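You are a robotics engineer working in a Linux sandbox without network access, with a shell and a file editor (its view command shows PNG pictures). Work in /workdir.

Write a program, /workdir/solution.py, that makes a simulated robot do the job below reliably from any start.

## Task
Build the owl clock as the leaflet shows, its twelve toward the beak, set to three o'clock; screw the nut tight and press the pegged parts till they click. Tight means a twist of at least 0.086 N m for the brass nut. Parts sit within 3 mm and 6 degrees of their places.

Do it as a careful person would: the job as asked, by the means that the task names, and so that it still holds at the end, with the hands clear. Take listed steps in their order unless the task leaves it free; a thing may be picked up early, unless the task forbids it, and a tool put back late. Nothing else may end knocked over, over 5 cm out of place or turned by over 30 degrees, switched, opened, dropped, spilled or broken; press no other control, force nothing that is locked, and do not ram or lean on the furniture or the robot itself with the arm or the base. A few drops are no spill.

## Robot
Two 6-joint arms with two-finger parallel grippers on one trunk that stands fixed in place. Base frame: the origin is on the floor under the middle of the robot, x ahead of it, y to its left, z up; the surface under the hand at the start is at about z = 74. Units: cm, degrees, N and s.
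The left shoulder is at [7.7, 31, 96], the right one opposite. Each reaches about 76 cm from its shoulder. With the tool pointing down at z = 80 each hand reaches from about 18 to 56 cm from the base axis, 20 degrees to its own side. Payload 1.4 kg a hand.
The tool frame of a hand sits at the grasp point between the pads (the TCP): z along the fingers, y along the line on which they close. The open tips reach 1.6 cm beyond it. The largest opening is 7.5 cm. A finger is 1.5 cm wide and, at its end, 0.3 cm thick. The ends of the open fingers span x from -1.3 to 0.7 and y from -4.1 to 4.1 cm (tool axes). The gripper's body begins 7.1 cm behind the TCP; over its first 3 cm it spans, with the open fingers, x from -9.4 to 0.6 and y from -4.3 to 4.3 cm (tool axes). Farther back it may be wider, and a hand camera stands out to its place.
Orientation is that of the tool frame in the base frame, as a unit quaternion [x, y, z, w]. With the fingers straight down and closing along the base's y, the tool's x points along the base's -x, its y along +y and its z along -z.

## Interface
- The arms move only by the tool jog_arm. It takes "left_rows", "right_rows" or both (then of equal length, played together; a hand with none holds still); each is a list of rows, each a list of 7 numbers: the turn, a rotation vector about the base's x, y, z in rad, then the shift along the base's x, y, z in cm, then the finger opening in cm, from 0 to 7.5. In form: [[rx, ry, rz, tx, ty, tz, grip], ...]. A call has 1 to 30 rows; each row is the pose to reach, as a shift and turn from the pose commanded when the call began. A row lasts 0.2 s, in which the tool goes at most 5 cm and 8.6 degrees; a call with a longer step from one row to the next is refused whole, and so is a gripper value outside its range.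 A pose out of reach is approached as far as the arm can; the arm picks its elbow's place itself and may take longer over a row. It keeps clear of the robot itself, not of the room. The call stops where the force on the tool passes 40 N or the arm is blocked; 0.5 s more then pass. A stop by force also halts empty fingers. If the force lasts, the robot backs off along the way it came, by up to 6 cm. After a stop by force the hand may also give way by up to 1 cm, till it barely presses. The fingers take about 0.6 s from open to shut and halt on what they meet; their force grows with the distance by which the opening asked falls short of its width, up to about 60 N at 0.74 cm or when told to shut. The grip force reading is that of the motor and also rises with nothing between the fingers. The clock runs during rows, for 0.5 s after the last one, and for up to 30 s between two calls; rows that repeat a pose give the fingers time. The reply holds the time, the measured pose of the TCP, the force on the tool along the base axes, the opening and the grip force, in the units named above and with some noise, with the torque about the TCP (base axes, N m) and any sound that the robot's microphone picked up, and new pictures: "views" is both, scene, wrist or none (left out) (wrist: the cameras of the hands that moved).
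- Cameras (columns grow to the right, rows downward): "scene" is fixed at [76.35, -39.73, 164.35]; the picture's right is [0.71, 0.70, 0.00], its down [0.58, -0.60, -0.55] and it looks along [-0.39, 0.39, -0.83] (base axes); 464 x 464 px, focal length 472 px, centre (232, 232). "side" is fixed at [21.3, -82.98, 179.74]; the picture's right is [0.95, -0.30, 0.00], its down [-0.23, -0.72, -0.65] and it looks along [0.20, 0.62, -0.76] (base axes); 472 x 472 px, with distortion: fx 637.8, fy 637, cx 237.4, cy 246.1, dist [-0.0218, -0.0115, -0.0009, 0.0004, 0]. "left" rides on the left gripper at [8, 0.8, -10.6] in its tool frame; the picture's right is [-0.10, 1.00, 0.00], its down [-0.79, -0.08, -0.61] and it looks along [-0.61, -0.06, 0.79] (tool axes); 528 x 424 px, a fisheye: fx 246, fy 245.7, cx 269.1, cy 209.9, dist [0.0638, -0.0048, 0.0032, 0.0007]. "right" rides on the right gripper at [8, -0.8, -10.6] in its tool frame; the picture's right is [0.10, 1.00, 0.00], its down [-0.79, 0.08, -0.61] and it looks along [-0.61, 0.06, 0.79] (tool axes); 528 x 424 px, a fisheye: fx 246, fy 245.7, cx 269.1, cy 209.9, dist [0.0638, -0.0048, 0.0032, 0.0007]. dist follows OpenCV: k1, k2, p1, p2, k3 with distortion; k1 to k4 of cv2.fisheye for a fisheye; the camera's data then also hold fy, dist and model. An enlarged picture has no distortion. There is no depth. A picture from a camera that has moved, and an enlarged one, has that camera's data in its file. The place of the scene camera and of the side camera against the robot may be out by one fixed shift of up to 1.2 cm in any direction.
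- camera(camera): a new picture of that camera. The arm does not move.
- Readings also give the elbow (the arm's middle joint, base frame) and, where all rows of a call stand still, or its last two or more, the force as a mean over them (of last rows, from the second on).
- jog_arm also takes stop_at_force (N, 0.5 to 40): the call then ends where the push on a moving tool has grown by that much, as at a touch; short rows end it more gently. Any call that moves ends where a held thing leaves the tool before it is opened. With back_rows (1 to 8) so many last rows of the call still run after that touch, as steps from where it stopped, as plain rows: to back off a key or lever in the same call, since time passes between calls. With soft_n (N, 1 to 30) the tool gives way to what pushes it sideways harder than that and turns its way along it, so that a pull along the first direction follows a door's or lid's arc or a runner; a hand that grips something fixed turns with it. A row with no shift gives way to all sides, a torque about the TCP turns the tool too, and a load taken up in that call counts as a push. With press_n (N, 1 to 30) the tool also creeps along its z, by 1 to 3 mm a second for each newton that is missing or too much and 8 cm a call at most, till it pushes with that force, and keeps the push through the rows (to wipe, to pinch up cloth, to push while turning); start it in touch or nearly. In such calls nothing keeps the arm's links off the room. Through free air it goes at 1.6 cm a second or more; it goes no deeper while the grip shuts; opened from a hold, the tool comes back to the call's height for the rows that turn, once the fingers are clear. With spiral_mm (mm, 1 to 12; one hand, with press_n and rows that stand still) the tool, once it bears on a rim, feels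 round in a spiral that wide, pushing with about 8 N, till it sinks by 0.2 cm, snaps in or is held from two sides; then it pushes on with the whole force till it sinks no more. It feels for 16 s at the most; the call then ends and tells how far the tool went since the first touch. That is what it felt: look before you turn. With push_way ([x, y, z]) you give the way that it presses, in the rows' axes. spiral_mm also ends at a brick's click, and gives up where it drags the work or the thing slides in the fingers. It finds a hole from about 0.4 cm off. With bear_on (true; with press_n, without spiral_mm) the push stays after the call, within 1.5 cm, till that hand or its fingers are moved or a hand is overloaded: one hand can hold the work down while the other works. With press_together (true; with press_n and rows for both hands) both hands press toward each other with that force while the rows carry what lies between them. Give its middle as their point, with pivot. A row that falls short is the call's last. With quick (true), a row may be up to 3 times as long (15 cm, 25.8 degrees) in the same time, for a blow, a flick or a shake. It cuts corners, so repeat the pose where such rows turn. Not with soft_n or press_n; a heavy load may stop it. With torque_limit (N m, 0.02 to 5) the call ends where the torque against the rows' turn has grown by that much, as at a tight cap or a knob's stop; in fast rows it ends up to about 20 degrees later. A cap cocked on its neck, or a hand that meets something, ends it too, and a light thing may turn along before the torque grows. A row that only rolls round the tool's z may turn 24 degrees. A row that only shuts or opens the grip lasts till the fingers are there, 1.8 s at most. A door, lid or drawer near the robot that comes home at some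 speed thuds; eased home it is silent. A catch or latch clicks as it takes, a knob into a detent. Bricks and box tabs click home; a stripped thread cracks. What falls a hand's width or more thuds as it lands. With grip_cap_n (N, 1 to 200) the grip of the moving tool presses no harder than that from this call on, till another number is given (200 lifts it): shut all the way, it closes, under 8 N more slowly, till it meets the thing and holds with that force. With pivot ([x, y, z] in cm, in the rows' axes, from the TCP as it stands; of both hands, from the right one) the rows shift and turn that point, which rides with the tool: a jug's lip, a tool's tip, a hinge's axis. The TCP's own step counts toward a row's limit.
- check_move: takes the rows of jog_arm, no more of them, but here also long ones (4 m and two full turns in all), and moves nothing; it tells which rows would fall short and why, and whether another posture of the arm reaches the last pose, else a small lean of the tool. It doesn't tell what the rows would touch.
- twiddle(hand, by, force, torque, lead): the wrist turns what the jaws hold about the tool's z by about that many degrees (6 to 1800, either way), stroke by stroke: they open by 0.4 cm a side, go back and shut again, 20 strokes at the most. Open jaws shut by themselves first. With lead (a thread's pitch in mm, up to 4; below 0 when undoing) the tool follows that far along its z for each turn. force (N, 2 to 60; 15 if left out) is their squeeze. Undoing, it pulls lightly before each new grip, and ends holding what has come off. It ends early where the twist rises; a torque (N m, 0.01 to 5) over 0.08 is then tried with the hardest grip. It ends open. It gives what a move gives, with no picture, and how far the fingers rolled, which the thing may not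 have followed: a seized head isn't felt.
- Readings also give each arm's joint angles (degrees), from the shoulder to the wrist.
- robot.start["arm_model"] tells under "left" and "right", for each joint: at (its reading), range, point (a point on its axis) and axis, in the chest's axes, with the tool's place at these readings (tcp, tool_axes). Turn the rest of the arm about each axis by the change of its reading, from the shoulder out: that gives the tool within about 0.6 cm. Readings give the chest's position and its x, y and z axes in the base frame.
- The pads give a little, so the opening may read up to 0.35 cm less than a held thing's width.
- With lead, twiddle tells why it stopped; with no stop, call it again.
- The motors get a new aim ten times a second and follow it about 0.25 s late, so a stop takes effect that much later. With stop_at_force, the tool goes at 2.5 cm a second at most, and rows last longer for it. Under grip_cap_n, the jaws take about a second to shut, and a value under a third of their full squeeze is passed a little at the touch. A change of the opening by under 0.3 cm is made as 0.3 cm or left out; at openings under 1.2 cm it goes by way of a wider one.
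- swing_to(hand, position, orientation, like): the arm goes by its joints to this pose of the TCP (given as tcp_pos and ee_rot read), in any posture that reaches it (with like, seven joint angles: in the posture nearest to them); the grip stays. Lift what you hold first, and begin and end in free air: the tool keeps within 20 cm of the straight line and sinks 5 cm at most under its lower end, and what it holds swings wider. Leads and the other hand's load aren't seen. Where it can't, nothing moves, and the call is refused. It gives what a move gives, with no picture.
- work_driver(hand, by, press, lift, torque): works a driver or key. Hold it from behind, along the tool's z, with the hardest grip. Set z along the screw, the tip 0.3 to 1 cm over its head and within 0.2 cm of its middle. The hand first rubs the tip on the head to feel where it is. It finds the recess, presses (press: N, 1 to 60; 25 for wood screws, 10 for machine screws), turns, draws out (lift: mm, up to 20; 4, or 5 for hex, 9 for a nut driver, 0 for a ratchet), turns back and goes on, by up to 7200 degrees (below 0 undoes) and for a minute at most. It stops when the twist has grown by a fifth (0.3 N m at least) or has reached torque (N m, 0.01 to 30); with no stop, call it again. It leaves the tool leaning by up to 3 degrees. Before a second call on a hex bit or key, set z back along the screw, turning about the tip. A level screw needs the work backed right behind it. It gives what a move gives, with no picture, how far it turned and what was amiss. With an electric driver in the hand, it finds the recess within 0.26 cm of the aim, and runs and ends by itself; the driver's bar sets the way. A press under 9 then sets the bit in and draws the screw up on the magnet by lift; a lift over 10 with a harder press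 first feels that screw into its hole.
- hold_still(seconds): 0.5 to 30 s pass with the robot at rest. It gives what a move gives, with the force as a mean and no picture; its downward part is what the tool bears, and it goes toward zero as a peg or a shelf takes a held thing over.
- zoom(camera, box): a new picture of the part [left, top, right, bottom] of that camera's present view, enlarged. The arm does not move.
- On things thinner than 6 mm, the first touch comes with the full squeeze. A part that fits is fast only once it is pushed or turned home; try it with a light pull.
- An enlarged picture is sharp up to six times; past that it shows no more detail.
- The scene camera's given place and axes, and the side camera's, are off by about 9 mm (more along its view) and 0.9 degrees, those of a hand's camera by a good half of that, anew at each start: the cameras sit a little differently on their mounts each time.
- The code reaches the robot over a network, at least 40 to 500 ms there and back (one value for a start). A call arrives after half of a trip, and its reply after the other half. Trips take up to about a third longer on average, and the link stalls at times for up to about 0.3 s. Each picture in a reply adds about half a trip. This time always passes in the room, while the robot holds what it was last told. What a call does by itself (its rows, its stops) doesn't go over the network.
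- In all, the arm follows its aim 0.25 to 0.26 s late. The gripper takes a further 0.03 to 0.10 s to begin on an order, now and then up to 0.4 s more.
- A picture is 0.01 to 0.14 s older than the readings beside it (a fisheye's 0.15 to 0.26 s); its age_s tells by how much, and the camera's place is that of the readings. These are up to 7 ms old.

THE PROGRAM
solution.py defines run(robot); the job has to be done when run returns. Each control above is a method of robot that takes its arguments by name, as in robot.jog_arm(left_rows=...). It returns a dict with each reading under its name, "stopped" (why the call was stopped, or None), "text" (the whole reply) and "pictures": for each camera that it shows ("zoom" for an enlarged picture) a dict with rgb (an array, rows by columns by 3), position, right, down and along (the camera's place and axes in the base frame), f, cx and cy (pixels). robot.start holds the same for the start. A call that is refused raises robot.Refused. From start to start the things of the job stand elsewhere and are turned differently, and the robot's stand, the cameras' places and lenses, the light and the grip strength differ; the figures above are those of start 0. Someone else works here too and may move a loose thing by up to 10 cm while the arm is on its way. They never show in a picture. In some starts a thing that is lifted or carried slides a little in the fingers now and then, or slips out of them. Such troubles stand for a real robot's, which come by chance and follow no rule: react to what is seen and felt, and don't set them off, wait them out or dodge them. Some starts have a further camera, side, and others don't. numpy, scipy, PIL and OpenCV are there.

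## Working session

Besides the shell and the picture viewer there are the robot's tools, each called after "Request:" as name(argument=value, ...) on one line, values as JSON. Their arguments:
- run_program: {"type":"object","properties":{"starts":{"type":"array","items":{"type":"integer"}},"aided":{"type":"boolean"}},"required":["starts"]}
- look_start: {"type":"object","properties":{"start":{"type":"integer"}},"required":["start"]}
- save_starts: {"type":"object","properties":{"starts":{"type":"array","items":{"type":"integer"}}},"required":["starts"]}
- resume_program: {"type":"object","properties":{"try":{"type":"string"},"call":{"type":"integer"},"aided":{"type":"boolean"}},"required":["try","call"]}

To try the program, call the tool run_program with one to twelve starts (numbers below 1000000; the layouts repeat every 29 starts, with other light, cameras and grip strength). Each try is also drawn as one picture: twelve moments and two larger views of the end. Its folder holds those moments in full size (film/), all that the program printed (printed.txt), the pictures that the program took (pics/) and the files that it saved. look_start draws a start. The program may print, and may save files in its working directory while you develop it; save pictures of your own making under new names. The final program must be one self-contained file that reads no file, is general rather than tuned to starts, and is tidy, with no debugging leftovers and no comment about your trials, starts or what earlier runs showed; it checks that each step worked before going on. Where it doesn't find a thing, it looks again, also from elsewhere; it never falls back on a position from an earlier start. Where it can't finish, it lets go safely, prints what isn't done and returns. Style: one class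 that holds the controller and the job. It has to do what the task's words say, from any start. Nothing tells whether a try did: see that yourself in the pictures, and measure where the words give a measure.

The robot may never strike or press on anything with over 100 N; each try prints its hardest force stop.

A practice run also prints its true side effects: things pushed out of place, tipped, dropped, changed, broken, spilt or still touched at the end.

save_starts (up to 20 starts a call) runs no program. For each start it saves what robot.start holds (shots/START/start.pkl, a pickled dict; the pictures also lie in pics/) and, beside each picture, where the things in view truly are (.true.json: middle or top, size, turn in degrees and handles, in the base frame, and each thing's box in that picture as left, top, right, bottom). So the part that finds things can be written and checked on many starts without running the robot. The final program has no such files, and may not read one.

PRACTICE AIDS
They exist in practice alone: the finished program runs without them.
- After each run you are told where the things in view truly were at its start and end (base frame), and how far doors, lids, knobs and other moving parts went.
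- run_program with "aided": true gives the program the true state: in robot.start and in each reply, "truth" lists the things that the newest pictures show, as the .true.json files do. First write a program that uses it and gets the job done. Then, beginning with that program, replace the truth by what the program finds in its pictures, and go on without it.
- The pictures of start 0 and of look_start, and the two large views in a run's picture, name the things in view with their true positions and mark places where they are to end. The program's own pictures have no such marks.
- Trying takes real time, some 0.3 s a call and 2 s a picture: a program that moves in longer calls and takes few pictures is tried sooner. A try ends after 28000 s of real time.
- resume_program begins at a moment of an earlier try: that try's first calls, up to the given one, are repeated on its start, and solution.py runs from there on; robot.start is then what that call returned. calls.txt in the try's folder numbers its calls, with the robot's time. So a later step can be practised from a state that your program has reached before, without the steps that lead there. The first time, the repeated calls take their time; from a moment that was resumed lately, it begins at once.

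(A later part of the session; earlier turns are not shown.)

```bash
cd /workdir && cat src/c_pictures.py
```

```text
# ------------------------------------------------------------------ pictures

TINTS = dict(
    blue=lambda r, g, b: (b - r) / (r + b + 300) * 4,
    warm=lambda r, g, b: (r - b) / (r + b + 20) * 2,
    brass=lambda r, g, b: (g - b) / (g + b + 20) * 2,
    red=lambda r, g, b: (r - g) / (r + g + 20) * 2,
    navy=lambda r, g, b: -np.log(r + g + 40) * 1.5,
    dark=lambda r, g, b: -np.log(np.maximum(np.maximum(r, g), b) + 20),
    light=lambda r, g, b: np.log(np.maximum(np.maximum(r, g), b) + 20),
    any=lambda r, g, b: np.log(r + g + b + 60),
    white=lambda r, g, b: np.log(np.minimum(np.minimum(r, g), b) + 20) * 2)
# How many pixels aside an edge is sought in each round of a fit.
NEAR, FAR = (10, 6, 4, 3), (16, 10, 6, 4, 3)


def tone(tint, colours):
    """A measure that is higher on a solid of this tint than beside it; 'any' may also be lower."""
    return TINTS[tint](*np.moveaxis(colours, -1, 0))


def contrast(tint, within, beside):
    return np.abs(within - beside) if tint == 'any' else within - beside


def fisheye_radius(picture, angle):
    return angle * np.polyval([*picture['dist'][::-1], 1], angle ** 2)


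def project(picture, points):
    """The pixels at which points, given in the camera's frame, show."""
    focal = [picture['f'], picture.get('fy', picture['f'])]
    if picture.get('model') == 'fisheye':
        aside = np.linalg.norm(points[..., :2], axis=-1, keepdims=True) + 1e-9
        plane = points[..., :2] / aside * fisheye_radius(picture, np.arctan2(aside, points[..., 2:]))
    else:
        plane = points[..., :2] / np.maximum(points[..., 2:], 1e-3)
    return plane * focal + [picture['cx'], picture['cy']]


def sample(image, pixels):
    pixels = (pixels - .5).astype('f4')
    return cv2.remap(image, pixels[..., 0], pixels[..., 1], cv2.INTER_LINEAR, borderMode=cv2.BORDER_REPLICATE)


def inside(picture, points, border=4):
    pixels = project(picture, points)
    size = np.array(picture['rgb'].shape[1::-1])
    ahead = points[..., 2] > .3 * np.linalg.norm(points, axis=-1)
    return ahead & (pixels > border).all(-1) & (pixels < size - border).all(-1)


def hidden_by(body, eye, points, margin, also_behind=False):
    """Which lines of sight from the eye to the points pass through a solid grown by the margin."""
    length = np.linalg.norm(points - eye, axis=1)
    way = (points - eye) / length[:, None]
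    near = np.linalg.norm(np.cross(way, body.middle - eye), axis=1) < body.radius + 2 * max(margin, 0)
    hidden = np.zeros(len(points), bool)
    if near.any():
        rate = way[near] @ body.planes[:, :3].T
        depth = (margin - body.planes[:, 3] - body.planes[:, :3] @ eye) / np.where(np.abs(rate) < 1e-9, 1e-9, rate)
        enter, leave = np.where(rate < 0, depth, 0).max(1), np.where(rate >= 0, depth, 1e9).min(1)
        hidden[near] = (enter < leave) & (also_behind | (enter < length[near] - 2.5 * max(margin, 0) - .02))
    return hidden


def subset(record, keep):
    return Record(**{name: values[keep] for name, values in vars(record).items()})


def visible_edges(picture, model, T, screens=()):
    """The edge points of a model at T that show past the screens (model, pose, margin).

    All poses are given in the camera's frame.
    """
    eye = inverse(T)[:3, 3]
    parts = []
    for index, body in enumerate(model):
        if body.tint is None:
            continue
        lower, upper = (((eye - body.points) * normal).sum(1) > 0 for normal in (body.lower, body.upper))
        top = (body.upper[:, 2] > .999) & upper
        recess = body.lines in ('hole', 'waist')
        if body.lines == 'waist':
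            shows = top & lower | (body.lower[:, 2] < -.999) & ~lower & ~upper
        else:
            shows = lower != upper if body.lines == 'outline' else top
        keep = np.flatnonzero(shows)
        for other in model:
            if other is not body and other.opaque and len(keep):
                merges = other.tint == body.tint and not recess
                margin = -.02 if recess or other.tint is None else .08
                keep = keep[~hidden_by(other, eye, body.points[keep], margin, merges)]
        outward = (body.lower + body.upper)[keep]
        outward[top[keep] | recess, 2] = 0
        parts.append((body.points[keep], body.along[keep], unit(outward) * (-1 if recess else 1),
                      np.full(len(keep), index)))
    edges = Record(**dict(zip(('points', 'along', 'outward', 'body'), map(np.concatenate, zip(*parts)))))
    keep = inside(picture, apply(T, edges.points))
    for screen, place, margin in screens:
        back = inverse(place)
        points = apply(back @ T, edges.points)
        for body in screen:
            if body.opaque:
                keep &= ~hidden_by(body, back[:3, 3], points, margin)
    return subset(edges, keep)


def edge_normals(picture, edges, T):
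    """The pixels of edge points, and the directions along and out of the edge in the picture."""
    pixels = project(picture, apply(T, edges.points))
    along = unit(project(picture, apply(T, edges.points + .01 * edges.along)) - pixels)
    outward = project(picture, apply(T, edges.points + .01 * edges.outward)) - pixels
    normal = along[:, ::-1] * [1, -1]
    return pixels, along, normal * np.where((outward * normal).sum(1) < 0, -1, 1)[:, None]


def find_edges(picture, model, edges, T, reach):
    """Seeks each edge point across its edge, up to reach pixels: its pixel, normal and clearness."""
    pixels, along, normal = edge_normals(picture, edges, T)
    pad = 8
    offsets = np.arange(-2 * reach - pad, 2 * reach + pad + 1) / 2
    lines = pixels[:, None] + offsets[None, :, None] * normal[:, None]
    colours = sum(sample(picture['smooth'], lines + k * along[:, None]) for k in (-1, 0, 1)) / 3
    drop = np.zeros((len(pixels), len(offsets) - 2 * pad))
    for index in np.unique(edges.body):
        own, tint = edges.body == index, model[index].tint
        tones = tone(tint, colours[own])
        drop[own] = contrast(tint, tones[:, pad - 3:-pad - 3], tones[:, pad + 3:-pad + 3])
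    best = (drop * np.exp(-.5 * (offsets[pad:-pad] / (.9 * reach)) ** 2)).argmax(1)
    row = np.arange(len(pixels))
    clearness = np.clip(drop[row, best] / .12 - 1, 0, 1)
    change = unit(colours[row, best + pad + 4] - colours[row, best + pad - 4])
    slope = np.maximum((np.gradient(colours, axis=1) * change[:, None]).sum(2), 0) ** 2
    shift = offsets[best + pad]
    for _ in range(3):
        weight = slope * np.exp(-.5 * ((offsets - shift[:, None]) / 1.3) ** 2)
        shift = (weight * offsets).sum(1) / (weight.sum(1) + 1e-9)
    return pixels + shift[:, None] * normal, normal, clearness


def fit_edges(picture, model, guess, spread, screens=(), start=None, reaches=NEAR):
    """Fits a model's pose to a picture; spread is the covariance of the step from the guess.

    Returns the pose, the step, what the picture alone tells of it (information and evidence),
    and as a score the share of the edge points that lie on an edge. Edges of 'any' tint may fade.
    """
    prior = np.linalg.inv(spread)
    step = np.zeros(6) if start is None else step_between(guess, start)
    for reach in reaches:
        T = nudge(guess, step)
        edges = visible_edges(picture, model, T, screens)
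        if len(edges.body) < 8:
            return Record(pose=T, step=step, score=0., count=0, edges=edges, good=np.zeros(len(edges.body), bool))
        found, normal, clearness = find_edges(picture, model, edges, T, reach)
        misses = [((project(picture, apply(nudge(guess, step + change), edges.points)) - found) * normal).sum(1)
                  for change in PROBES]
        miss, slope = misses[0], (np.array(misses[1:]) - misses[0]).T / TINY
        noise = np.hypot(.4, .012 * picture['f'] / np.linalg.norm(apply(T, edges.points), axis=1))
        change = np.zeros(6)
        for blur in np.geomspace(.7 * reach, max(.3, reach / 7), 6):
            scale = np.maximum(blur, 1.3 * noise)
            weight = clearness / (1 + ((miss + slope @ change) / scale) ** 2) ** 2
            weight = weight * min(1., 40 / max(weight.sum(), 1e-9)) / (noise * scale / 1.3)
            information = slope.T @ (slope * weight[:, None])
            change = -np.linalg.solve(information + prior, slope.T @ (weight * miss) + prior @ step)
        step = step + change
    good = (np.abs(miss + slope @ change) < 2.4 * noise) & (clearness > .5)
    due = (clearness > .5) | np.array([body.tint != 'any' for body in model])[edges.body]
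    return Record(pose=nudge(guess, step), step=step, information=information, evidence=(information + prior) @ step,
                  score=good.sum() / max(due.sum(), .6 * len(due), 14), count=good.sum(), edges=edges, good=good)


def search_plane(picture, model, guess, span, turns=(0.,), screens=()):
    """The pose, shifted by up to span in the guess's own plane and turned, whose edges stand out most."""
    size = picture['f'] / np.linalg.norm(guess[:3, 3])
    pitch = max(span / 14, 1 / size)
    gap = max(1.3, pitch * size)
    blurred = cv2.GaussianBlur(picture['smooth'], (0, 0), gap / 2)
    tones = {tint: tone(tint, blurred) for tint in {body.tint for body in model} - {None}}
    line = np.arange(-span, span + pitch / 2, pitch)
    shifts = np.array([(x, y, 0) for x in line for y in line])
    middle = flat(*middle_of(model))
    best = -1., guess
    for turn in turns:
        T = guess @ middle @ flat(yaw=turn) @ inverse(middle)
        edges = visible_edges(picture, model, T, screens)
        edges = subset(edges, slice(None, None, 1 + len(edges.body) // 120))
        if len(edges.body) < 8:
            continue
        normal = gap * edge_normals(picture, edges, T)[2]
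        pixels = project(picture, apply(T, edges.points) + (shifts @ guess[:3, :3].T)[:, None])
        merit = np.zeros(len(shifts))
        for index in np.unique(edges.body):
            own, tint = edges.body == index, model[index].tint
            drop = contrast(tint, *(sample(tones[tint], pixels[:, own] + side * normal[own]) for side in (-1, 1)))
            merit += np.clip(drop / .3, -.7, 1).sum(1) / len(own)
        if merit.max() > best[0]:
            best = merit.max(), pose(guess[:3, :3] @ shifts[merit.argmax()]) @ T
    return best[1]


def tab_marks(picture, T, screens):
    """For each quarter turn of the movement at T, how sharp the picture is where its tab would be.

    The shiny tab may take on the table's colour. Only on the far side can it also lack a bright edge.
    """
    body, tab, *shaft = MODELS['movement']
    light = tone('any', picture['smooth'])
    size = picture['f'] / np.linalg.norm(T[:3, 3])
    sharp = np.abs(cv2.GaussianBlur(light, (0, 0), .025 * size) - cv2.GaussianBlur(light, (0, 0), .06 * size))
    sharp = cv2.dilate(sharp, np.ones((int(.25 * size) + 1,) * 2))
    marks = np.zeros(4)
    for quarter in range(4):
        turned = T @ flat(yaw=quarter * np.pi / 2)
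        points = apply(turned, visible_edges(picture, [tab], turned).points)
        for model, place, margin in [([body, *shaft], T, 0), *screens]:
            back = inverse(place)
            for other in model:
                points = points[~hidden_by(other, back[:3, 3], apply(back, points), .3 + margin, True)]
        if len(points) > 3:
            marks[quarter] = np.percentile(sample(sharp, project(picture, points)[None]), 80)
        eye = inverse(turned)[:3, 3]
        if eye[1] < -abs(eye[0]) or len(points) <= 3:
            marks[quarter] = max(marks[quarter], .02)
    return marks


# ------------------------------------------------------------------ the table seen from above

MAP_CELL, MAP_CORNER, MAP_SHAPE = .2, np.array([0, -75]), (475, 825)
MAP_POINTS = np.dstack([*np.indices(MAP_SHAPE) * MAP_CELL, np.zeros(MAP_SHAPE)]) + [*MAP_CORNER, TABLE + .5]
# Each part's colour, and the area in square cm that it takes up in a slanting view.
LOOKS = dict(wing=('navy', 27), foot=('warm', 12), beak=('warm', 8.5), eye=('white', 20), pupil=('dark', 6.2),
             movement=('dark', 33), face=('warm', 135), nut=('warm', 5.4), hour=('dark', 5.2), minute=('warm', 6.4),
             cap=('warm', 2.2))


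def map_cells(points):
    cells = np.round((points[..., :2] - MAP_CORNER) / MAP_CELL).astype(int)
    return np.clip(cells, 0, np.array(MAP_SHAPE) - 1)


def grown(mask, width):
    size = 2 * int(round(width / MAP_CELL)) + 1
    return cv2.dilate(mask, cv2.getStructuringElement(cv2.MORPH_ELLIPSE, (size, size)))


def covered(picture, screens):
    """The pixels that the screens take up."""
    mask = np.zeros(picture['rgb'].shape[:2], 'u1')
    for model, place, _ in screens:
        for body in model:
            points = apply(place, np.vstack([body.points, body.corners]))
            points = points[points[:, 2] > .5]
            if len(points) > 2:
                cv2.fillConvexPoly(mask, cv2.convexHull(project(picture, points).astype('i4')), 255)
    return cv2.dilate(mask, np.ones((7, 7)))


def top_view(picture, camera, screens):
    """Maps of where the picture shows bare table and each colour of the things, past the screens."""
    points = apply(inverse(camera), MAP_POINTS)
    pixels = project(picture, points)
    shown = inside(picture, points) & (sample(covered(picture, screens), pixels) == 0)
    shown &= np.linalg.norm(points, axis=2) < 64
    colours = sample(picture['smooth'], pixels) + 5
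    grey = shown & (np.ptp(colours, axis=2) < .3 * colours.max(2)) & (np.abs(MAP_POINTS[..., 0] - 48) < 20)
    table = usual = np.median(colours[grey], axis=0) if grey.any() else np.full(3, 150.)
    for limit in (.25, .15, .1):
        ratio = colours / table
        bare = (shown & (np.abs(ratio.mean(2) - 1) < limit) & (np.ptp(ratio, axis=2) < .1)).astype('f4')[::5, ::5, None]
        total = cv2.GaussianBlur(np.dstack([colours[::5, ::5] * bare, bare]), (0, 0), 4) + 1e-3 * np.r_[usual, 1]
        table = cv2.resize(total[..., :3] / total[..., 3:], MAP_SHAPE[::-1])
    r, g, b = np.moveaxis(colours / table - 1, -1, 0)
    masks = dict(shown=shown, bare=(np.abs(g) < .2) & (np.abs(r - b) < .13), blue=(b - r > .35) & (g > -.33),
                 navy=(b - r > .14) & (g < -.33), dark=(g < -.36) & (np.abs(r - b) < .14),
                 white=np.minimum(r, b) > .21, warm=r - b > .2)
    return {name: (mask & shown).astype('u1') for name, mask in masks.items()}


def find_board(view):
    """The level pose at which the board, less dial and eyes, covers most blue and least bare table, or None."""
    gain = ((view['blue'] | view['navy']).astype('f4') - view['bare'])[::2, ::2]
    shapes = [(plate.corners, 1.) for plate in MODELS['board'][:4]]
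    shapes += [(stack(oval(*disc), 0), 0.) for disc in ((0, 0, 6.5), (3.6, 11.5, 2.8), (-3.6, 11.5, 2.8))]
    best = 70 / (2 * MAP_CELL) ** 2, None
    for yaw in np.arange(0, 360, 4) * DEG:
        outline = np.zeros((105, 105), 'f4')
        for corners, weight in shapes:
            cells = apply(flat(yaw=yaw), corners)[:, 1::-1] / (2 * MAP_CELL) + 52.5
            cv2.fillConvexPoly(outline, cv2.convexHull(cells.astype('i4')), weight)
        _, merit, _, (column, row) = cv2.minMaxLoc(cv2.filter2D(gain, -1, outline, borderType=cv2.BORDER_CONSTANT))
        if merit > best[0]:
            best = merit, flat(*MAP_POINTS[2 * row, 2 * column, :2], TABLE, yaw)
    return best[1]


def find_blobs(view):
    """Patches of one colour: the middle of each, the kinds that it may be, and whether it lies free."""
    ground = view['bare'] | view['blue']
    blobs = []
    for colour in ('navy', 'dark', 'white', 'warm'):
        closed = cv2.morphologyEx(view[colour], cv2.MORPH_CLOSE, np.ones((3, 3)))
        for contour in cv2.findContours(closed, cv2.RETR_LIST, cv2.CHAIN_APPROX_NONE)[0]:
            area = (len(contour) / 2 - cv2.contourArea(contour, True)) * MAP_CELL ** 2
            kinds = [kind for kind, (own, usual) in LOOKS.items() if own == colour and .3 < area / usual < 2.2]
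            if not kinds:
                continue
            low, high = np.maximum(contour.min(0)[0] - 8, 0), contour.max(0)[0] + 9
            window = slice(low[1], high[1]), slice(low[0], high[0])
            patch = cv2.drawContours(np.zeros_like(ground[window]), [contour - low], 0, 1, cv2.FILLED)
            ring = grown(patch, 1.4) > grown(patch, .7)
            shown = view['shown'][window][ring]
            free = shown.mean() > .6 and ground[window][ring].sum() > .7 * shown.sum()
            blobs.append(Record(middle=MAP_POINTS[window][patch > 0].mean(0), kinds=kinds, area=area, free=free))
    return blobs
```

```bash
cd /workdir && cat src/d_controller.py
```

```text
# ------------------------------------------------------------------ the controller and the job

# An arm's errors: of its base, joint zeros, sag, backlash, the tool's seat, and a rest that wanders.
BASE, ZERO, SAG, BACKLASH, SEAT, WANDER = (slice(6 * k, 6 * k + 6) for k in range(6))
ARM_SPREAD = np.r_[.7, .7, .9, np.array([.8, 1.2, .8, 1, 1, 1, 2, 2, 1.5, .01, .05, .08, .3, .3, .01,
                                         .15, .1, .06, .1, .12, .06]) * DEG,
                   .3, .3, .3, np.array([.5, .5, 4, .05, .05, .06, .1, .08, .08]) * DEG]
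ARM_USUAL = np.r_[np.zeros(15), np.array([.4, .3, 0, -.2, -.1, 0, -.03, -.13, -.02]) * DEG, np.zeros(12)]
FRICTION = np.array([.5, 1.3, 1.1, .8, .75, .75]) * DEG
STIFFNESS, PLAY = np.array([80, 80, 80, 10, 10, 10]), .2 * DEG
WAYS, RUN_UP, EASE = np.array([1, 1, 1, -1, 1, 1]), 3 * DEG, FRICTION * [.4, .6, .6, .6, .4, .6]
FINGER_POINTS = np.unique((np.vstack([body.points for body in gripper_model(0)[2:]]) / .35).round(), axis=0,
                          return_index=True)[1]
FINGER_POINTS = np.vstack([body.points for body in gripper_model(0)[2:]])[FINGER_POINTS]
FINGER_POINTS = FINGER_POINTS[FINGER_POINTS[:, 2] > -5]
LEAST_ELBOW = ELBOW_BEND + 12 * DEG
REGRASP_COST = 3.
HOVER = .5
HELD_SPREAD = np.array([.04, .06, .04, .6 * DEG, 1.5 * DEG, 1.5 * DEG])
SLID_SPREAD = np.array([.3, .08, .3, 1.5 * DEG, 8 * DEG, 3 * DEG])
OFFSETS = np.array(list(itertools.product(np.linspace(-.36, .36, 25), repeat=2)))
CARRY_GRIP, NUT_GRIP, FIRM_GRIP = 30, 32, 55
NUT_PITCH, NUT_RUN, NUT_HOLD, NUT_TWIST = .1, .6, .36, .12


@contextlib.contextmanager
def going_on():
    """Reports a setback, which is raised as an InterruptedError, and lets the work go on."""
    try:
        yield
    except InterruptedError as setback:
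        print(f'Setback: {setback}.')


class OwlClockBuilder:
    """Finds the parts, carries each to its place on the board and makes it fast."""

    def __init__(self, robot):
        self.robot = robot
        self.reply = robot.start
        self.state = np.tile(ARM_USUAL, 2)
        self.spread = np.diag(np.tile(ARM_SPREAD, 2) ** 2)
        self.arms = [self.describe_arm(index, hand) for index, hand in enumerate(HANDS)]
        self.things = []
        self.board = None
        self.steps = leaflet_steps()
        self.working = self.arms[0]
        self.clicked = False
        self.cut_short = False
        self.knocks = 0
        self.lost_at = None
        self.twists = []
        self.flaws = []
        self.known_table = np.zeros((0, 2))

    # -------------------------------------------------------------- where the arms are

    def describe_arm(self, index, hand):
        start = self.robot.start
        model = start['arm_model'][hand]
        chest = np.subtract(start[hand + '_tcp_pos'], model['tcp'])
        shoulder = chest + [*model['point'][0][:2], model['point'][1][2]]
        q = self.joint_angles(hand, model['at'])
        limits = np.sort([self.joint_angles(hand, ends) for ends in np.transpose(model['range'])], axis=0)
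        tool = forward(shoulder, q)
        mount = inverse(tool) @ self.camera_reading(start['pictures'][hand])
        return Record(hand=hand, shoulder=shoulder, limits=limits,
                      errors=np.arange(36) + 36 * index, q=q, aim=tool, anchored=False, pull=np.zeros(6),
                      friction=np.array([FRICTION, -FRICTION]), given_mount=mount, mount=mount,
                      gap=start[hand + '_finger_gap'], grip=7.5, holds=None, approaches=0)

    @staticmethod
    def joint_angles(hand, readings):
        """The six joint angles, those of the mirrored right arm counted like the left arm's."""
        q = np.array(readings)[[0, 1, 3, 4, 5, 6]] * DEG
        return q if hand == 'left' else q * [-1, 1, 1, 1, -1, -1] + [0, 0, 0, 0, np.pi, 0]

    @staticmethod
    def camera_reading(picture):
        axes = np.array([picture['right'], picture['down'], picture['along']]).T
        return pose(picture['position'], Rotation.from_matrix(axes).as_matrix())

    @staticmethod
    def bending(errors, q, pull):
        """By how much the joints truly differ from their readings; pull tells which way each last went."""
        pitch = np.cumsum(q[..., 1:4], -1) - [0, ELBOW_BEND, 0]
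        load = np.zeros(q.shape)
        load[..., 3:0:-1] = np.cumsum((np.sin(pitch) * [7.5, 5, 1.4])[..., ::-1], -1)
        load[..., 4] = .6 * np.cos(q[..., 4]) * np.cos(pitch[..., 2])
        return errors[ZERO] + errors[SAG] * load + errors[BACKLASH] * pull + errors[WANDER]

    def tool(self, arm, state=None, q=None):
        """Where the fingers truly are, or would be at the readings q."""
        errors = (self.state if state is None else state)[arm.errors]
        q = arm.q if q is None else q
        chain = forward((0, 0, 0), q + self.bending(errors, q, arm.pull))
        return nudge(nudge(pose(arm.shoulder), errors[BASE]) @ chain, errors[SEAT])

    def camera(self, arm, state=None):
        return self.tool(arm, state) @ arm.mount

    def solve(self, arm, T, pull=0.):
        """The readings at which the fingers truly are at T (one pose or many), and the reach to spare."""
        errors = self.state[arm.errors]
        base, seat = nudge(pose(arm.shoulder), errors[BASE]), nudge(np.eye(4), errors[SEAT])
        bent, spare = backward(np.zeros(3), inverse(base) @ T @ inverse(seat))
        return bent - self.bending(errors, bent, pull), spare

    def joints_for(self, arm, T, pull=0.):
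        return self.solve(arm, T, pull)[0]

    def room(self, arm, T):
        """How freely the arm reaches T (one pose or many): 1 or more is ample, below 0 is not at all."""
        q, spare = self.solve(arm, T)
        to_limits = np.minimum(q - arm.limits[0], arm.limits[1] - q).min(-1)
        x, y, _ = np.moveaxis(T[..., :3, 3] + T[..., :3, :3] @ WRIST_IN_TOOL, -1, 0)
        to_trunk = np.hypot(x, np.maximum(0, y * np.sign(arm.shoulder[1]) - 10)) - 6 * np.abs(np.cos(q[..., 4]))
        return np.min([(spare - .3) / 3, (to_limits - 3 * DEG) / (12 * DEG), (to_trunk - 26) / 3], axis=0)

    def note_joints(self, arm, q):
        keep = np.exp(-np.abs(q - arm.q).sum() / (40 * DEG))
        wander = arm.errors[WANDER]
        self.state[wander] *= keep
        self.spread[wander] *= keep
        self.spread[:, wander] *= keep
        self.spread[wander, wander] += (1 - keep ** 2) * ARM_SPREAD[WANDER] ** 2
        arm.pull = np.clip(arm.pull + (q - arm.q) / PLAY, -1, 1)
        arm.q = q

    def listen(self, reply):
        self.clicked |= any(line.startswith('heard') and ('snap' in line or 'click' in line)
                            for line in reply['text'].splitlines())
        return reply

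    def note(self, reply):
        """Takes in the readings of a reply; the TCP's place sharpens the rounded joint angles."""
        self.reply = self.listen(reply)
        for arm in self.arms:
            q = self.joint_angles(arm.hand, reply[arm.hand + '_joint angles'])
            places = np.array([forward(arm.shoulder, q + change)[:3, 3] for change in PROBES])
            slope = (places[1:] - places[0]).T / TINY
            miss = reply[arm.hand + '_tcp_pos'] - places[0]
            self.note_joints(arm, q + slope.T @ np.linalg.solve(slope @ slope.T + 100 * np.eye(3), miss))
            arm.gap = reply[arm.hand + '_finger_gap']
        return reply

    # -------------------------------------------------------------- moving

    def play(self, arm, aims, pressing=False, **options):
        """Commands the poses one a row, with rows put in where a step is too long."""
        rows = []
        for before, aim in zip([arm.aim] + aims, aims):
            step = step_between(before, aim)
            count = int(max(np.linalg.norm(step[:3]) / 4.8, np.linalg.norm(step[3:]) / (8.3 * DEG))) + 1
            rows += [nudge(before, step * k / count) for k in range(1, count + 1)]
        for first in range(0, len(rows), 30):
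            batch = rows[first:first + 30]
            numbers = [[*turn_of(aim @ inverse(arm.aim)), *(aim - arm.aim)[:3, 3], arm.grip] for aim in batch]
            reply = self.robot.jog_arm(**{arm.hand + '_rows': np.array(numbers).tolist()}, **options)
            arm.aim = batch[-1]
            self.note(reply)
            self.cut_short = bool(reply['stopped']) or 'out of reach' in reply['text']
            if self.cut_short:
                arm.aim, arm.anchored = forward(arm.shoulder, arm.q), False
                break
        if arm.holds and arm.gap < arm.holds.width - .35:
            raise InterruptedError(f'the {arm.holds.kind} has left the fingers')
        if reply['stopped'] and not pressing:
            self.knocks += 'force' in reply['stopped']
            raise (RuntimeError if self.knocks > 2 else InterruptedError)('the hand was stopped on its way')

    def anchor(self, arm):
        """After a call that ended early, makes the commanded pose known again by commanding the present one."""
        if arm.anchored:
            return
        here = forward(arm.shoulder, arm.q)
        try:
            reply = self.robot.swing_to(hand=arm.hand, position=here[:3, 3].tolist(),
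                                        orientation=Rotation.from_matrix(here[:3, :3]).as_quat().tolist(),
                                        like=list(self.reply[arm.hand + '_joint angles']))
        except self.robot.Refused:
            return
        arm.aim, arm.anchored = here, not reply['stopped']
        self.note(reply)

    def glide(self, arm, path, speed=3.5):
        """Follows a path of joint angles smoothly, each motor leading by its joint's friction."""
        path = np.array(path)
        path += np.outer(np.maximum(0, LEAST_ELBOW - path[:, 2]), [0, -.5, 1, -.5, 0, 0])
        path = np.array([arm.q, *np.clip(path, arm.limits[0] + 2.5 * DEG, arm.limits[1] - 2.5 * DEG)])
        places = np.array([forward(arm.shoulder, q)[:3, 3] for q in path])
        lengths = np.maximum(np.linalg.norm(np.diff(places, axis=0), axis=1),
                             np.linalg.norm(np.diff(path, axis=0), axis=1) / (2.5 * DEG))
        marks = np.r_[0, np.cumsum(lengths + 1e-6)]
        left, pace, ticks = 0., .3, []
        while left < marks[-1]:
            ticks.append(marks[-1] - left)
            left += min(pace, speed, 1.2 + np.sqrt(1.2 * (marks[-1] - left)))
            pace *= 1.6
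        lead = backward(arm.shoulder, arm.aim)[0] - arm.q
        rest, aims = arm.q, []
        for tick in ticks[::-1]:
            q = np.array([np.interp(tick, marks, column) for column in path.T])
            moving = np.abs(q - rest) > .08 * DEG
            lead = np.where(moving, np.where(q > rest, *arm.friction), lead + rest - q)
            rest = np.where(moving, q, rest)
            aims.append(forward(arm.shoulder, q + lead))
            lead = lead + q - rest
        self.play(arm, aims + aims[-1:])

    def line(self, arm, start, end):
        """Joint angles along the straight line between two true poses."""
        step = step_between(start, end)
        count = int(max(np.linalg.norm(step[:3]) / 2, np.linalg.norm(step[3:]) / (8 * DEG))) + 1
        return [self.joints_for(arm, nudge(start, step * k / count)) for k in range(1, count + 1)]

    def set_grip(self, arm, opening, **options):
        arm.grip = float(np.clip(opening, 0, 7.5))
        self.play(arm, [arm.aim], **options)

    # -------------------------------------------------------------- where the things are

    def add_thing(self, kind, place, on=None):
        """Gives a thing six slots in the filter: x, y and yaw, and a rise and two tilts that are mostly nil."""
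        thing = Record(kind=kind, model=MODELS[kind], slots=len(self.state) + np.arange(6),
                       on=None, z=TABLE, taken=None, in_hand=None, slid=False, width=0., done=False)
        self.state = np.r_[self.state, np.zeros(6)]
        self.spread = np.pad(self.spread, (0, 6))
        self.things.append(thing)
        self.put(thing, place, on)
        return thing

    def put(self, thing, place, on=None, spread=1.):
        """Takes the thing to lie level at this place, known to spread cm, on the table or on a thing."""
        local = place if on is None else inverse(self.place(on)) @ place
        thing.on, thing.z = on, local[2, 3]
        self.state[thing.slots] = local[0, 3], local[1, 3], yaw_of(local), 0, 0, 0
        self.spread[thing.slots] = self.spread[:, thing.slots] = 0
        self.loosen(thing, spread)

    def loosen(self, thing, spread):
        turn = 1e-3 if thing.kind in ROUND else spread / (8 if thing.kind == 'board' else 3)
        self.spread[thing.slots, thing.slots] += np.array([spread, spread, turn, 0, 0, 0]) ** 2

    def tilt(self, thing, place):
        """Takes the thing to lie tilted as this pose is, at a height that is known only roughly."""
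        self.state[thing.slots[4:]] = step_between(self.place(thing), place)[3:5]
        self.spread[thing.slots[3:], thing.slots[3:]] += np.array([.3, .08, .08]) ** 2

    def place(self, thing, state=None):
        for arm in self.arms:
            if arm.holds is thing:
                return self.tool(arm, state=state) @ thing.in_hand
        x, y, yaw, rise, *tilts = (self.state if state is None else state)[thing.slots]
        local = flat(x, y, thing.z + rise, yaw) @ pose(turn=(*tilts, 0))
        return local if thing.on is None else self.place(thing.on, state) @ local

    def snap(self, arm, points=None):
        """A picture by the hand's camera, enlarged on the world points if some are given."""
        if points is None:
            picture = self.listen(self.robot.camera(camera=arm.hand))['pictures'][arm.hand]
        else:
            lens = self.robot.start['pictures'][arm.hand]
            size = np.array(lens['rgb'].shape[1::-1])
            pixels = np.clip(project(lens, apply(inverse(self.camera(arm)), points)), 0, size)
            half = np.clip(np.ptp(pixels, axis=0).max() / 2, 64, 150)
            middle = np.clip((pixels.max(0) + pixels.min(0)) / 2, half + 1, size - half - 1)
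            corners = [int(v) for v in np.r_[middle - half, middle + half]]
            picture = self.listen(self.robot.zoom(camera=arm.hand, box=corners))['pictures']['zoom']
        self.note_joints(arm, backward(arm.shoulder, self.camera_reading(picture) @ inverse(arm.given_mount))[0])
        return dict(picture, smooth=cv2.GaussianBlur(picture['rgb'].astype('f4'), (0, 0), .7))

    def bounds(self, thing, margin):
        """World points round a thing, that far outside it."""
        corners = np.vstack([body.corners for body in thing.model])
        return apply(self.place(thing), (corners[:, None] + margin * np.c_[circle(1, 8), np.zeros(8)]).reshape(-1, 3))

    @staticmethod
    def hand_screens(arm):
        """The hand and what it holds, with poses in its camera's frame."""
        hand = inverse(arm.mount)
        held = [(arm.holds.model, hand @ arm.holds.in_hand, .12)] if arm.holds else []
        return [(gripper_model(arm.gap), hand, .1), (GRIPPER_BODY, hand, .3)] + held

    def screens(self, arm, seen):
        """What may hide a thing from the arm's camera, with poses in the camera's frame."""
        back = inverse(self.camera(arm))
        near = [thing for thing in self.lying(seen) if thing is not self.board
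                and np.linalg.norm((self.place(thing) - self.place(seen))[:2, 3]) < 25]
        return (self.hand_screens(arm)[:2 if seen is arm.holds else 3]
                + [(thing.model, back @ self.place(thing), .4 if thing.kind == 'face' and not seen.on else .12)
                   for thing in near])

    @staticmethod
    def fit_floor(thing, T):
        """The covariance that the faults of a model leave in a fit at T, however sharp the picture."""
        large = thing.kind == 'board'
        depth = np.r_[inverse(T)[:3, 3], 0, 0, 0] * (.001 if large else .006)
        return np.outer(depth, depth) + np.diag(np.r_[[.012] * 3, [(.06 if large else .6) * DEG] * 3] ** 2)

    def measure(self, arm, picture, thing, span=0., near=None):
        """Fits a lying thing in a picture and, if the fit is good, updates the filter with it.

        The thing is sought up to span from where it is thought to be, or from the pose near.
        """
        guess = inverse(self.camera(arm)) @ self.place(thing)
        slots, below = arm.errors, thing
        while below:
            slots, below = np.r_[slots, below.slots], below.on
        slope = np.zeros((6, len(self.state)))
        for slot in slots:
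            state = self.state.copy()
            state[slot] += TINY
            slope[:, slot] = step_between(guess, inverse(self.camera(arm, state)) @ self.place(thing, state)) / TINY
        large, floor, screens = thing.kind == 'board', self.fit_floor(thing, guess), self.screens(arm, thing)
        start = guess if near is None else inverse(self.camera(arm)) @ near
        if span:
            turns = [0.] if thing.kind in ROUND else np.arange(-2, 3) * (1.5 if large else 6) * DEG
            start = search_plane(picture, thing.model, start, span, turns, screens)
        leeway = .3 + span + np.linalg.norm((start - guess)[:3, 3])
        loose = slope @ self.spread @ slope.T + floor
        loose += np.diag([leeway, leeway, .02, .001, .001, 1e-3 if thing.kind in ROUND else .1 + leeway / 8]) ** 2
        reaches = FAR if np.sqrt(loose[2, 2]) > .3 or not (large or span) else NEAR
        fit = fit_edges(picture, thing.model, guess, loose, screens, start, reaches)
        if fit.score < .5 or fit.count < (60 if large else 14):
            return None
        for _ in range(2):
            expected = slope @ self.spread @ slope.T + floor
            weights = np.linalg.inv(expected)
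            narrowed = np.linalg.inv(fit.information + weights)
            step = narrowed @ fit.evidence
            fit.surprise = step @ weights @ step + (step - fit.step) @ fit.information @ (step - fit.step)
            if fit.surprise < 30:
                break
            log('  surprise', thing.kind, fit.surprise, fit.score, fit.count, fit.step / UNITS)
            if large and (fit.score < .62 or fit.count < 110):
                return None
            self.loosen(thing, leeway)
            self.spread[arm.errors[WANDER], arm.errors[WANDER]] += (3 * ARM_SPREAD[WANDER]) ** 2
        else:
            return None
        gain = self.spread @ slope.T @ weights
        self.state += gain @ step
        self.spread -= gain @ (expected - narrowed) @ gain.T
        self.spread = (self.spread + self.spread.T) / 2
        return fit

    def mind_tab(self, arm, picture, part):
        """Turns the loose movement's square by quarters, so that its tab lies where the picture shows it."""
        seen = inverse(self.camera(arm)) @ self.place(part)
        marks = tab_marks(picture, seen, self.screens(arm, part))
        log('tab', marks * 100)
        self.state[part.slots[2]] += np.argmax(marks * [1.3, 1, 1, 1]) * np.pi / 2

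    def measure_held(self, arm, picture=None):
        """Fits the held part in a picture: as it was taken, unless it fits clearly better as having slid."""
        def fit_with(spread, starts, reaches):
            freedom = to_part @ np.diag(spread ** 2) @ to_part.T + floor / 2
            if part.kind in ROUND:
                freedom[5] = freedom[:, 5] = [0, 0, 0, 0, 0, 1e-8]
            fit = max((fit_edges(picture, part.model, guess, freedom + floor, screens, hand @ start, reaches)
                       for start in starts), key=lambda fit: fit.score)
            weighed = np.linalg.solve(freedom + floor, fit.step)
            fit.in_hand = nudge(part.taken, freedom @ weighed)
            fit.score *= fit.count >= 14 and fit.step @ weighed < 20
            return fit

        part, hand = arm.holds, inverse(arm.mount)
        picture = picture or self.snap(arm, self.bounds(part, 1))
        guess, to_part = hand @ part.taken, np.kron(np.eye(2), part.taken[:3, :3].T)
        floor, screens = self.fit_floor(part, guess), self.screens(arm, part)
        fit = max((fit_with(HELD_SPREAD, [part.in_hand], reaches) for reaches in (NEAR[2:], NEAR)),
                  key=lambda fit: fit.score)
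        if fit.score < .85:
            slid = fit_with(SLID_SPREAD, [pose((x, 0, z), (0, tilt * DEG, 0)) @ part.taken for x in (-.5, 0, .5)
                                          for z in (0, .5) for tilt in (-10, 0, 10)], FAR)
            if slid.score > max(.5, fit.score + .12):
                log('SLID', part.kind, step_between(inverse(part.taken), inverse(slid.in_hand)) / UNITS, fit.score, slid.score)
                fit, part.taken, part.slid = slid, slid.in_hand, True
        if fit.score < .5:
            return None
        part.in_hand = fit.in_hand
        return fit

    def calibrate_camera(self, arm):
        """Finds how the camera sits on the hand from pictures of the fingers."""
        given = inverse(arm.given_mount)
        spread = np.diag([.5, .5, .5, .007, .007, .007]) ** 2
        information, evidence, start = np.linalg.inv(spread), np.zeros(6), None
        for opening in (7.5, 4.5, 2):
            self.set_grip(arm, opening)
            model = gripper_model(arm.gap)
            tips = apply(self.tool(arm), stack(circle(arm.gap / 2 + 2), 0))
            picture = self.snap(arm, None if start is None else tips)
            fit = fit_edges(picture, model, given, spread, [(GRIPPER_BODY, given, .5)], start,
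                            (25, *FAR) if start is None else NEAR)
            if fit.score > .5:
                information, evidence = information + fit.information, evidence + fit.evidence
                start = nudge(given, np.linalg.solve(information, evidence))
                arm.mount = inverse(start)
        self.set_grip(arm, 7.5)
```

```bash
cd /workdir && cat src/e_planning.py
```

```text
    # -------------------------------------------------------------- keeping clear

    def lying(self, without=None):
        return [thing for thing in self.things
                if thing is not without and all(thing is not arm.holds for arm in self.arms)]

    def relief(self, without=None, margin=.25):
        """A map of the heights of the lying things, each grown by the margin."""
        heights = np.full(MAP_SHAPE, TABLE, 'f4')
        solids = [(apply(self.place(thing), body.corners), body.opaque) for thing in self.lying(without)
                  if without is None or thing.on is not without for body in thing.model]
        for corners, filled in sorted(solids, key=lambda item: item[0][:, 2].max()):
            outline = cv2.convexHull(map_cells(corners).astype('i4')[:, ::-1].copy())
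            cv2.drawContours(heights, [outline], 0, float(corners[:, 2].max()), cv2.FILLED if filled else 1)
        return grown(heights, margin)

    @staticmethod
    def clearance(heights, tools, points):
        """How far points, riding with one tool pose or many, stay above a map of heights."""
        world = points @ np.swapaxes(tools[..., :3, :3], -1, -2) + tools[..., None, :3, 3]
        cells = map_cells(world)
        return (world[..., 2] - heights[cells[..., 0], cells[..., 1]]).min(-1)

    @staticmethod
    def hand_points(arm, *gaps):
        """Points on the fingers at these openings and on the camera, in the tool's frame."""
        camera = apply(arm.mount, stack(box(0, 0, 1.3), -2.6, -1.3, 0))
        return np.vstack([FINGER_POINTS * [1, side, 1] + [0, side * gap / 2, 0]
                          for gap in gaps for side in (-1, 1)] + [camera])

    def load_points(self, arm):
        """Points on the hand and on what it holds, in the tool's frame."""
        points = self.hand_points(arm, arm.gap, arm.grip)
        if arm.holds is None:
            return points
        return np.vstack([points] + [apply(arm.holds.in_hand, body.points[::4]) for body in arm.holds.model])

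    def park(self, arm):
        self.travel(arm, upright(27, arm.shoulder[1] * 1.5, 94, np.sign(arm.shoulder[1]) * 35 * DEG), 88)

    def use(self, arm):
        """Gives this arm the table: the other one goes aside. Its stops may have reset this arm's command."""
        if self.working is not arm:
            self.park(self.working)
            self.working, arm.anchored = arm, False

    def route(self, arm, goal, height):
        """The joints' path that rises over what lies on the way, swings across and comes down to the goal."""
        start = self.tool(arm)
        q0, q1 = arm.q, self.joints_for(arm, goal)
        shares = np.linspace(0, 1, int(np.abs(q1 - q0).max() / (2 * DEG)) + 2)
        swing = np.array([forward(arm.shoulder, q0 + share * (q1 - q0)) for share in shares])
        swing[:, :3, 3] += np.c_[1 - shares, shares] @ np.array([start - swing[0], goal - swing[-1]])[:, :3, 3]
        heights = self.relief(margin=1.5)
        if np.linalg.norm((goal - start)[:2, 3]) > 6:
            heights = np.maximum(heights, TABLE + (2.9 if arm.holds else 6.4))
        above = self.clearance(heights, swing, self.load_points(arm))
        height = max(height, (swing[:, 2, 3] - above).max() + 1.3)
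        swing[:, 2, 3] = np.interp(shares, (0, 1), (max(height, start[2, 3]), max(height, goal[2, 3])))
        first, last = (raised(T, max(0, height - T[2, 3])) for T in (start, goal))
        return [*self.line(arm, start, first), *self.joints_for(arm, swing[1:-1]), self.joints_for(arm, last),
                *self.line(arm, last, goal)]

    def travel(self, arm, goal, height=0.):
        """Takes the hand to a goal. Where the arm falls short, it draws in and sets out anew."""
        self.use(arm)
        arm.approaches = 0
        for _ in range(3):
            self.anchor(arm)
            self.glide(arm, self.route(arm, goal, height))
            if not self.cut_short:
                return
            self.anchor(arm)
            self.glide(arm, [arm.q + np.array([0, -14, 12, 2, 0, 0]) * DEG])
        raise InterruptedError('the arm does not get to where it is needed')

    def shift(self, arm, goal, speed=3.5):
        """Goes straight to the goal."""
        self.glide(arm, self.line(arm, self.tool(arm), goal), speed)

    def rise(self, arm, height):
        self.shift(arm, raised(self.tool(arm), height))

    # -------------------------------------------------------------- fine moves

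    def play_joints(self, arm, aims, pressing=False):
        aims = np.clip(aims, arm.limits[0] + 1.5 * DEG, arm.limits[1] - 1.5 * DEG)
        self.play(arm, [forward(arm.shoulder, q) for q in aims], pressing)

    def slopes(self, arm, q):
        """How fast the tool rises as each joint turns."""
        heights = np.array([self.tool(arm, q=q + change)[2, 3] for change in PROBES])
        return (heights[1:] - heights[0]) / TINY

    def approach(self, arm, goal, height):
        """Backs off upward and comes to stand a height above a goal, by the shoulder alone short of it.

        Every joint arrives from its usual side, so that its friction and backlash are known.
        """
        if not arm.anchored:
            self.rise(arm, 1)
            self.anchor(arm)
        if np.linalg.norm(step_between(self.tool(arm), goal)[3:5]) > 3.5 * DEG:
            log('re-aim', step_between(self.tool(arm), goal) / UNITS)
            self.rise(arm, 1.5)
            self.shift(arm, raised(goal, height + 2))
        side = (WAYS < 0).astype(int), np.arange(6)
        q = self.joints_for(arm, goal, WAYS)
        q[1] += height / self.slopes(arm, q)[1]
        end = q + arm.friction[side]
        away = end - WAYS * (RUN_UP + 2 * FRICTION)
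        rising = np.where([0, 1, 1, 0, 0, 0], away, backward(arm.shoulder, arm.aim)[0])
        arm.approaches += 1
        rest = end - WAYS * EASE
        self.play_joints(arm, [rising, away, away, *np.linspace(end - WAYS * RUN_UP, end, 6), end, rest, rest])
        if self.cut_short:
            raise InterruptedError('the arm has no room to work')
        arm.pull = WAYS
        note('approach', (q - arm.q) / DEG, self.landing(arm, goal))
        learned = arm.friction[side] + np.clip(q - arm.q, -.8 * DEG, .8 * DEG) / min(8, .7 + arm.approaches)
        arm.friction[side] = np.clip(learned, WAYS * FRICTION - 1.3 * DEG, WAYS * FRICTION + 1.3 * DEG)

    def landing(self, arm, goal, load=np.eye(4)):
        """How far off the tool, or a load in it, will be when the shoulder alone has brought it down to a goal."""
        q = arm.q.copy()
        for _ in range(2):
            q[1] += (goal - self.tool(arm, q=q) @ load)[2, 3] / self.slopes(arm, q)[1]
        return (self.tool(arm, q=q) @ load - goal)[:2, 3]

    def dip(self, arm, depth):
        """Lowers the tool by the shoulder alone, while friction holds the other joints."""
        rest = backward(arm.shoulder, arm.aim)[0]
        end = rest.copy()
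        end[1] = max(rest[1], arm.q[1] + arm.friction[0, 1]) - depth / self.slopes(arm, arm.q)[1]
        self.play_joints(arm, [*np.linspace(rest, end, 7)[1:], end])

    def come_down(self, arm, goal, height, wide=.2, deep=.33):
        """After an approach, lowers the tool to the goal; anew where it would land too wide or has sunk too deep."""
        for attempt in range(9):
            if np.linalg.norm(self.landing(arm, goal)) < wide + .025 * attempt:
                for share in (.9, 1, 1):
                    depth = (self.tool(arm) - goal)[2, 3]
                    if depth > .07:
                        self.dip(arm, share * depth - max(0, depth - 2) / 5)
                note('down', (goal - self.tool(arm))[:3, 3])
                if (goal - self.tool(arm))[2, 3] < deep:
                    return
            self.approach(arm, goal, height)
        raise InterruptedError('the hand does not settle where it should')

    def strain(self, arm, force, q):
        """By how much each motor has to be set off from its joint to press straight down with a force."""
        return -force * self.slopes(arm, q) / 100 / STIFFNESS

    def push(self, arm, force):
        lead = np.where(WAYS > 0, *arm.friction) * [.4, 1, 1, 1, .4, .4]
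        start, end = backward(arm.shoulder, arm.aim)[0], arm.q + lead + self.strain(arm, force, arm.q)
        self.play_joints(arm, [*np.linspace(start, end, 5)[1:], end], pressing=True)

    def relax(self, arm):
        """Takes the push off."""
        self.play_joints(arm, np.linspace(backward(arm.shoulder, arm.aim)[0], arm.q, 5)[1:], pressing=True)

    # -------------------------------------------------------------- planning

    @staticmethod
    def openings(part, grasp):
        """The openings with which the fingers may come down round a part, the widest first."""
        spares = (6.5, 5., 3.5, 2., 1.1) if part.kind == 'movement' else (2., 1.1)
        return [min(7.5, grasp.width + spare) for spare in spares]

    def grasp_costs(self, arm, grasps, places, maps, spare):
        """For a part lying at each of the places, what each grasp costs; inf where it can't be done."""
        tools = places[..., None, :, :] @ np.array([grasp.tool for grasp in grasps])
        room = np.minimum(self.room(arm, tools), self.room(arm, raised(tools, 3)) + .1)
        costs = np.where(room > 0, 4 * (1 - np.minimum(room, 1)) ** 2, np.inf)
        for index, grasp in enumerate(grasps):
            points = self.hand_points(arm, grasp.width, min(7.5, grasp.width + spare))
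            for heights, penalty in zip(maps, (np.inf, 1.5)):
                open_ = np.isfinite(costs[..., index])
                if open_.any():
                    blocked = self.clearance(heights, tools[..., index, :, :][open_], points) < .05
                    costs[..., index][open_] += np.where(blocked, penalty, 0)
        return costs

    @staticmethod
    def fitting_costs(grasps):
        return np.array([grasp.cost + ((grasp.lean / DEG - 5) / 10) ** 2 for grasp in grasps])

    def goal_of(self, job):
        """Where a step's part belongs. The parts on the shaft are centred on the movement."""
        goal = self.place(self.board) @ job.place
        if job.top > 6:
            goal[:2, 3] = self.place(self.named('movement')[0])[:2, 3]
        return goal

    def named(self, kind):
        return [thing for thing in self.things if thing.kind == kind]

    def placing_costs(self, arm, job, part):
        """What each grasp costs at a step's place, and the turn that a round part should have there."""
        grasps = GRASPS[job.kind]
        maps = [self.relief(part, margin) for margin in (.2, .5)]
        costs = self.grasp_costs(arm, grasps, self.goal_of(job)[None], maps, .9)[0]
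        costs += self.fitting_costs(grasps)
        if job.kind == 'nut':
            strokes = self.plan_strokes(self.goal_of(job))
            costs += [abs(wrap(self.heading(self.goal_of(job) @ grasp.tool) - strokes.start + .3))
                      if strokes.arm is arm and strokes.lean == grasp.lean else np.inf for grasp in grasps]
        turns = np.zeros(len(grasps))
        if job.kind in ROUND:
            best = costs.reshape(-1, len(LEANS)).argmin(0) * len(LEANS) + np.arange(len(LEANS))
            best = np.resize(best, len(grasps))
            turns = np.array([grasps[b].heading - grasp.heading for b, grasp in zip(best, grasps)])
            costs = costs[best]
        return costs, turns

    def free_spots(self, part, yaws):
        """Poses on the free table, between the things, where the part could be laid down."""
        outlines = [apply(self.place(thing), body.corners)[:, :2] for thing in self.things for body in thing.model]
        self.known_table = cv2.convexHull(np.vstack(outlines + [self.known_table]).astype('f4'))[:, 0]
        spots = np.array([flat(x, y, TABLE, yaw) for x in np.arange(24, 56, 2.) for y in np.arange(-34, 56, 2.)
                          if cv2.pointPolygonTest(self.known_table, (x, y), True) > 3 for yaw in yaws])
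        points = np.vstack([body.points[::3] for body in part.model] + [np.zeros((1, 3))]) * [1, 1, 0]
        return spots[self.clearance(self.relief(part, 1.6), spots, points) > -.01]

    def plan(self, job, part):
        """The cheapest next move for a part: to its place, or to a spot where it can be taken anew."""
        grasps, here = GRASPS[job.kind], self.place(part)
        maps = [self.relief(part, margin) for margin in (.3, .9)]
        plans, picks, ends = [], [], []
        for arm in self.arms:
            picking = self.grasp_costs(arm, grasps, here[None], maps, 1.1)[0]
            picking += [1.5 * sum(hand is arm and tried is grasp for hand, tried in job.tried) for grasp in grasps]
            placing, turns = self.placing_costs(arm, job, part)
            best = (picking + placing).argmin()
            plans.append(Record(cost=picking[best] + placing[best], arm=arm, part=part, grasp=grasps[best],
                                turn=turns[best], spot=None))
            picking += [grasp.cost / 3 + (grasp.lean / DEG / 35) ** 2 + 2 * (grasp.lean > 48 * DEG) for grasp in grasps]
            picks += [(picking[k], arm, grasps[k]) for k in picking.argsort()[:5] if np.isfinite(picking[k])]
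            ends += [(placing[k], arm, grasps[k]) for k in placing.argsort()[:24] if np.isfinite(placing[k])]
        least = min((end[0] for end in ends), default=np.inf) + REGRASP_COST
        if picks and min(plan.cost for plan in plans) > least:
            spots = self.free_spots(part, [0] if part.kind in ROUND else np.arange(0, 360, 20) * DEG)
            onward = np.min([cost + self.grasp_costs(arm, [grasp], spots, maps, 1.1)[:, 0]
                             for cost, arm, grasp in ends], axis=0)
            onward += np.linalg.norm(spots[:, :2, 3] - here[:2, 3], axis=1) / 60
            order = onward.argsort()[:400]
            for cost, arm, grasp in picks:
                yaws = np.arange(0, 360, 30) * DEG if job.kind in ROUND else np.zeros(1)
                turned = spots[order, None] @ spin(2, yaws)
                total = cost + onward[order, None] + self.grasp_costs(arm, [grasp], turned, maps, 1.1)[..., 0]
                best = np.unravel_index(total.argmin(), total.shape)
                plans.append(Record(cost=total[best] + REGRASP_COST, arm=arm, part=part, grasp=grasp,
                                    turn=0., spot=turned[best]))
        return min(plans, key=lambda plan: plan.cost)

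    def plan_drag(self, part):
        """The arm, the touch behind a part or else on its top, and the nearer spot to which the way is free."""
        here, heights, plans = self.place(part), self.relief(part, .7), []
        points = np.vstack([body.points for body in part.model])
        for arm, turn in itertools.product(self.arms, np.arange(-60, 61, 15) * DEG):
            outward = bearing(arm.shoulder, here[:3, 3]) + turn
            along = flat(*middle_of(part.model), 0, outward - yaw_of(here))
            ahead, aside, up = apply(inverse(along), points).T
            edge = ahead[np.abs(aside) < 1].max()
            touches = [Record(width=1., cost=cost + abs(side) / 20, tool=along @ tool_on_part(
                           Record(x=x, y=0, heading=side * DEG, low=z, high=z), lean))
                       for x, z, cost in ((edge + .8, .1, 0), (edge - .5, up.max(), 15), (0, up.max(), 20))
                       for side in (-50, -25, 0, 25, 50) for lean in LEANS]
            for length in range(3, 16, 2):
                spots = np.array([pose(-way * flat(yaw=outward)[:3, 0]) @ here for way in np.linspace(0, length, 16)])
                if self.clearance(heights, spots[2:], points[::3] * [1, 1, 0]).min() < -.01:
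                    break
                costs = self.grasp_costs(arm, touches, spots[[0, -1]], [heights], 0).sum(0)
                costs += [touch.cost - length * np.cos(turn) for touch in touches]
                plans.append(Record(cost=costs.min(), arm=arm, touch=touches[costs.argmin()], spot=spots[-1]))
        plans = [plan for plan in plans if np.isfinite(plan.cost)]
        if not plans:
            raise RuntimeError(f'the {part.kind} is out of reach')
        return min(plans, key=lambda plan: plan.cost)

    def working_costs(self, places):
        """For the board at each of the places, how hard its pegs are to reach."""
        return sum(np.min([self.grasp_costs(arm, GRASPS[job.kind], places @ job.place, [], 0)
                           + self.fitting_costs(GRASPS[job.kind]) for arm in self.arms], axis=(0, 2)).clip(0, 99)
                   for job in self.steps if job.kind != 'face' and job.part is None)

    def plan_board_shift(self):
        """The arm, grasp and spot for a small shift of the board that brings far pegs within reach, or None."""
        here, grasps, heights = self.place(self.board), GRASPS['board'], self.relief(self.board, .8)
        present = self.working_costs(here[None])[0]
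        log('working cost', present)
        if present < 70:
            return None
        middle = flat(*middle_of(self.board.model))
        outline = np.vstack([body.points[::3] for body in self.board.model[:4]]) * [1, 1, 0]
        ways = np.array([[here @ middle @ flat(share * x, share * y, 0, share * turn * DEG) @ inverse(middle)
                          for share in (.4, .7, 1)] for x, y in np.vstack([circle(4, 12), circle(2, 6), [0, 0]])
                         for turn in range(-24, 25, 8)])
        spots = ways[self.clearance(heights, ways, outline).min(1) > -.01, -1]
        if not len(spots):
            return None
        costs = np.array([self.grasp_costs(arm, grasps, spots, [heights], 1.1)
                          + self.grasp_costs(arm, grasps, here[None], [heights], 1.1) for arm in self.arms])
        costs += self.fitting_costs(grasps) / 3 + self.working_costs(spots)[:, None]
        arm, spot, grasp = np.unravel_index(costs.argmin(), costs.shape)
        log('after shift', costs.min(), six(inverse(here @ middle) @ spots[spot] @ middle), grasps[grasp].lean / DEG)
        return Record(arm=self.arms[arm], grasp=grasps[grasp], spot=spots[spot]) if costs.min() < present else None
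```

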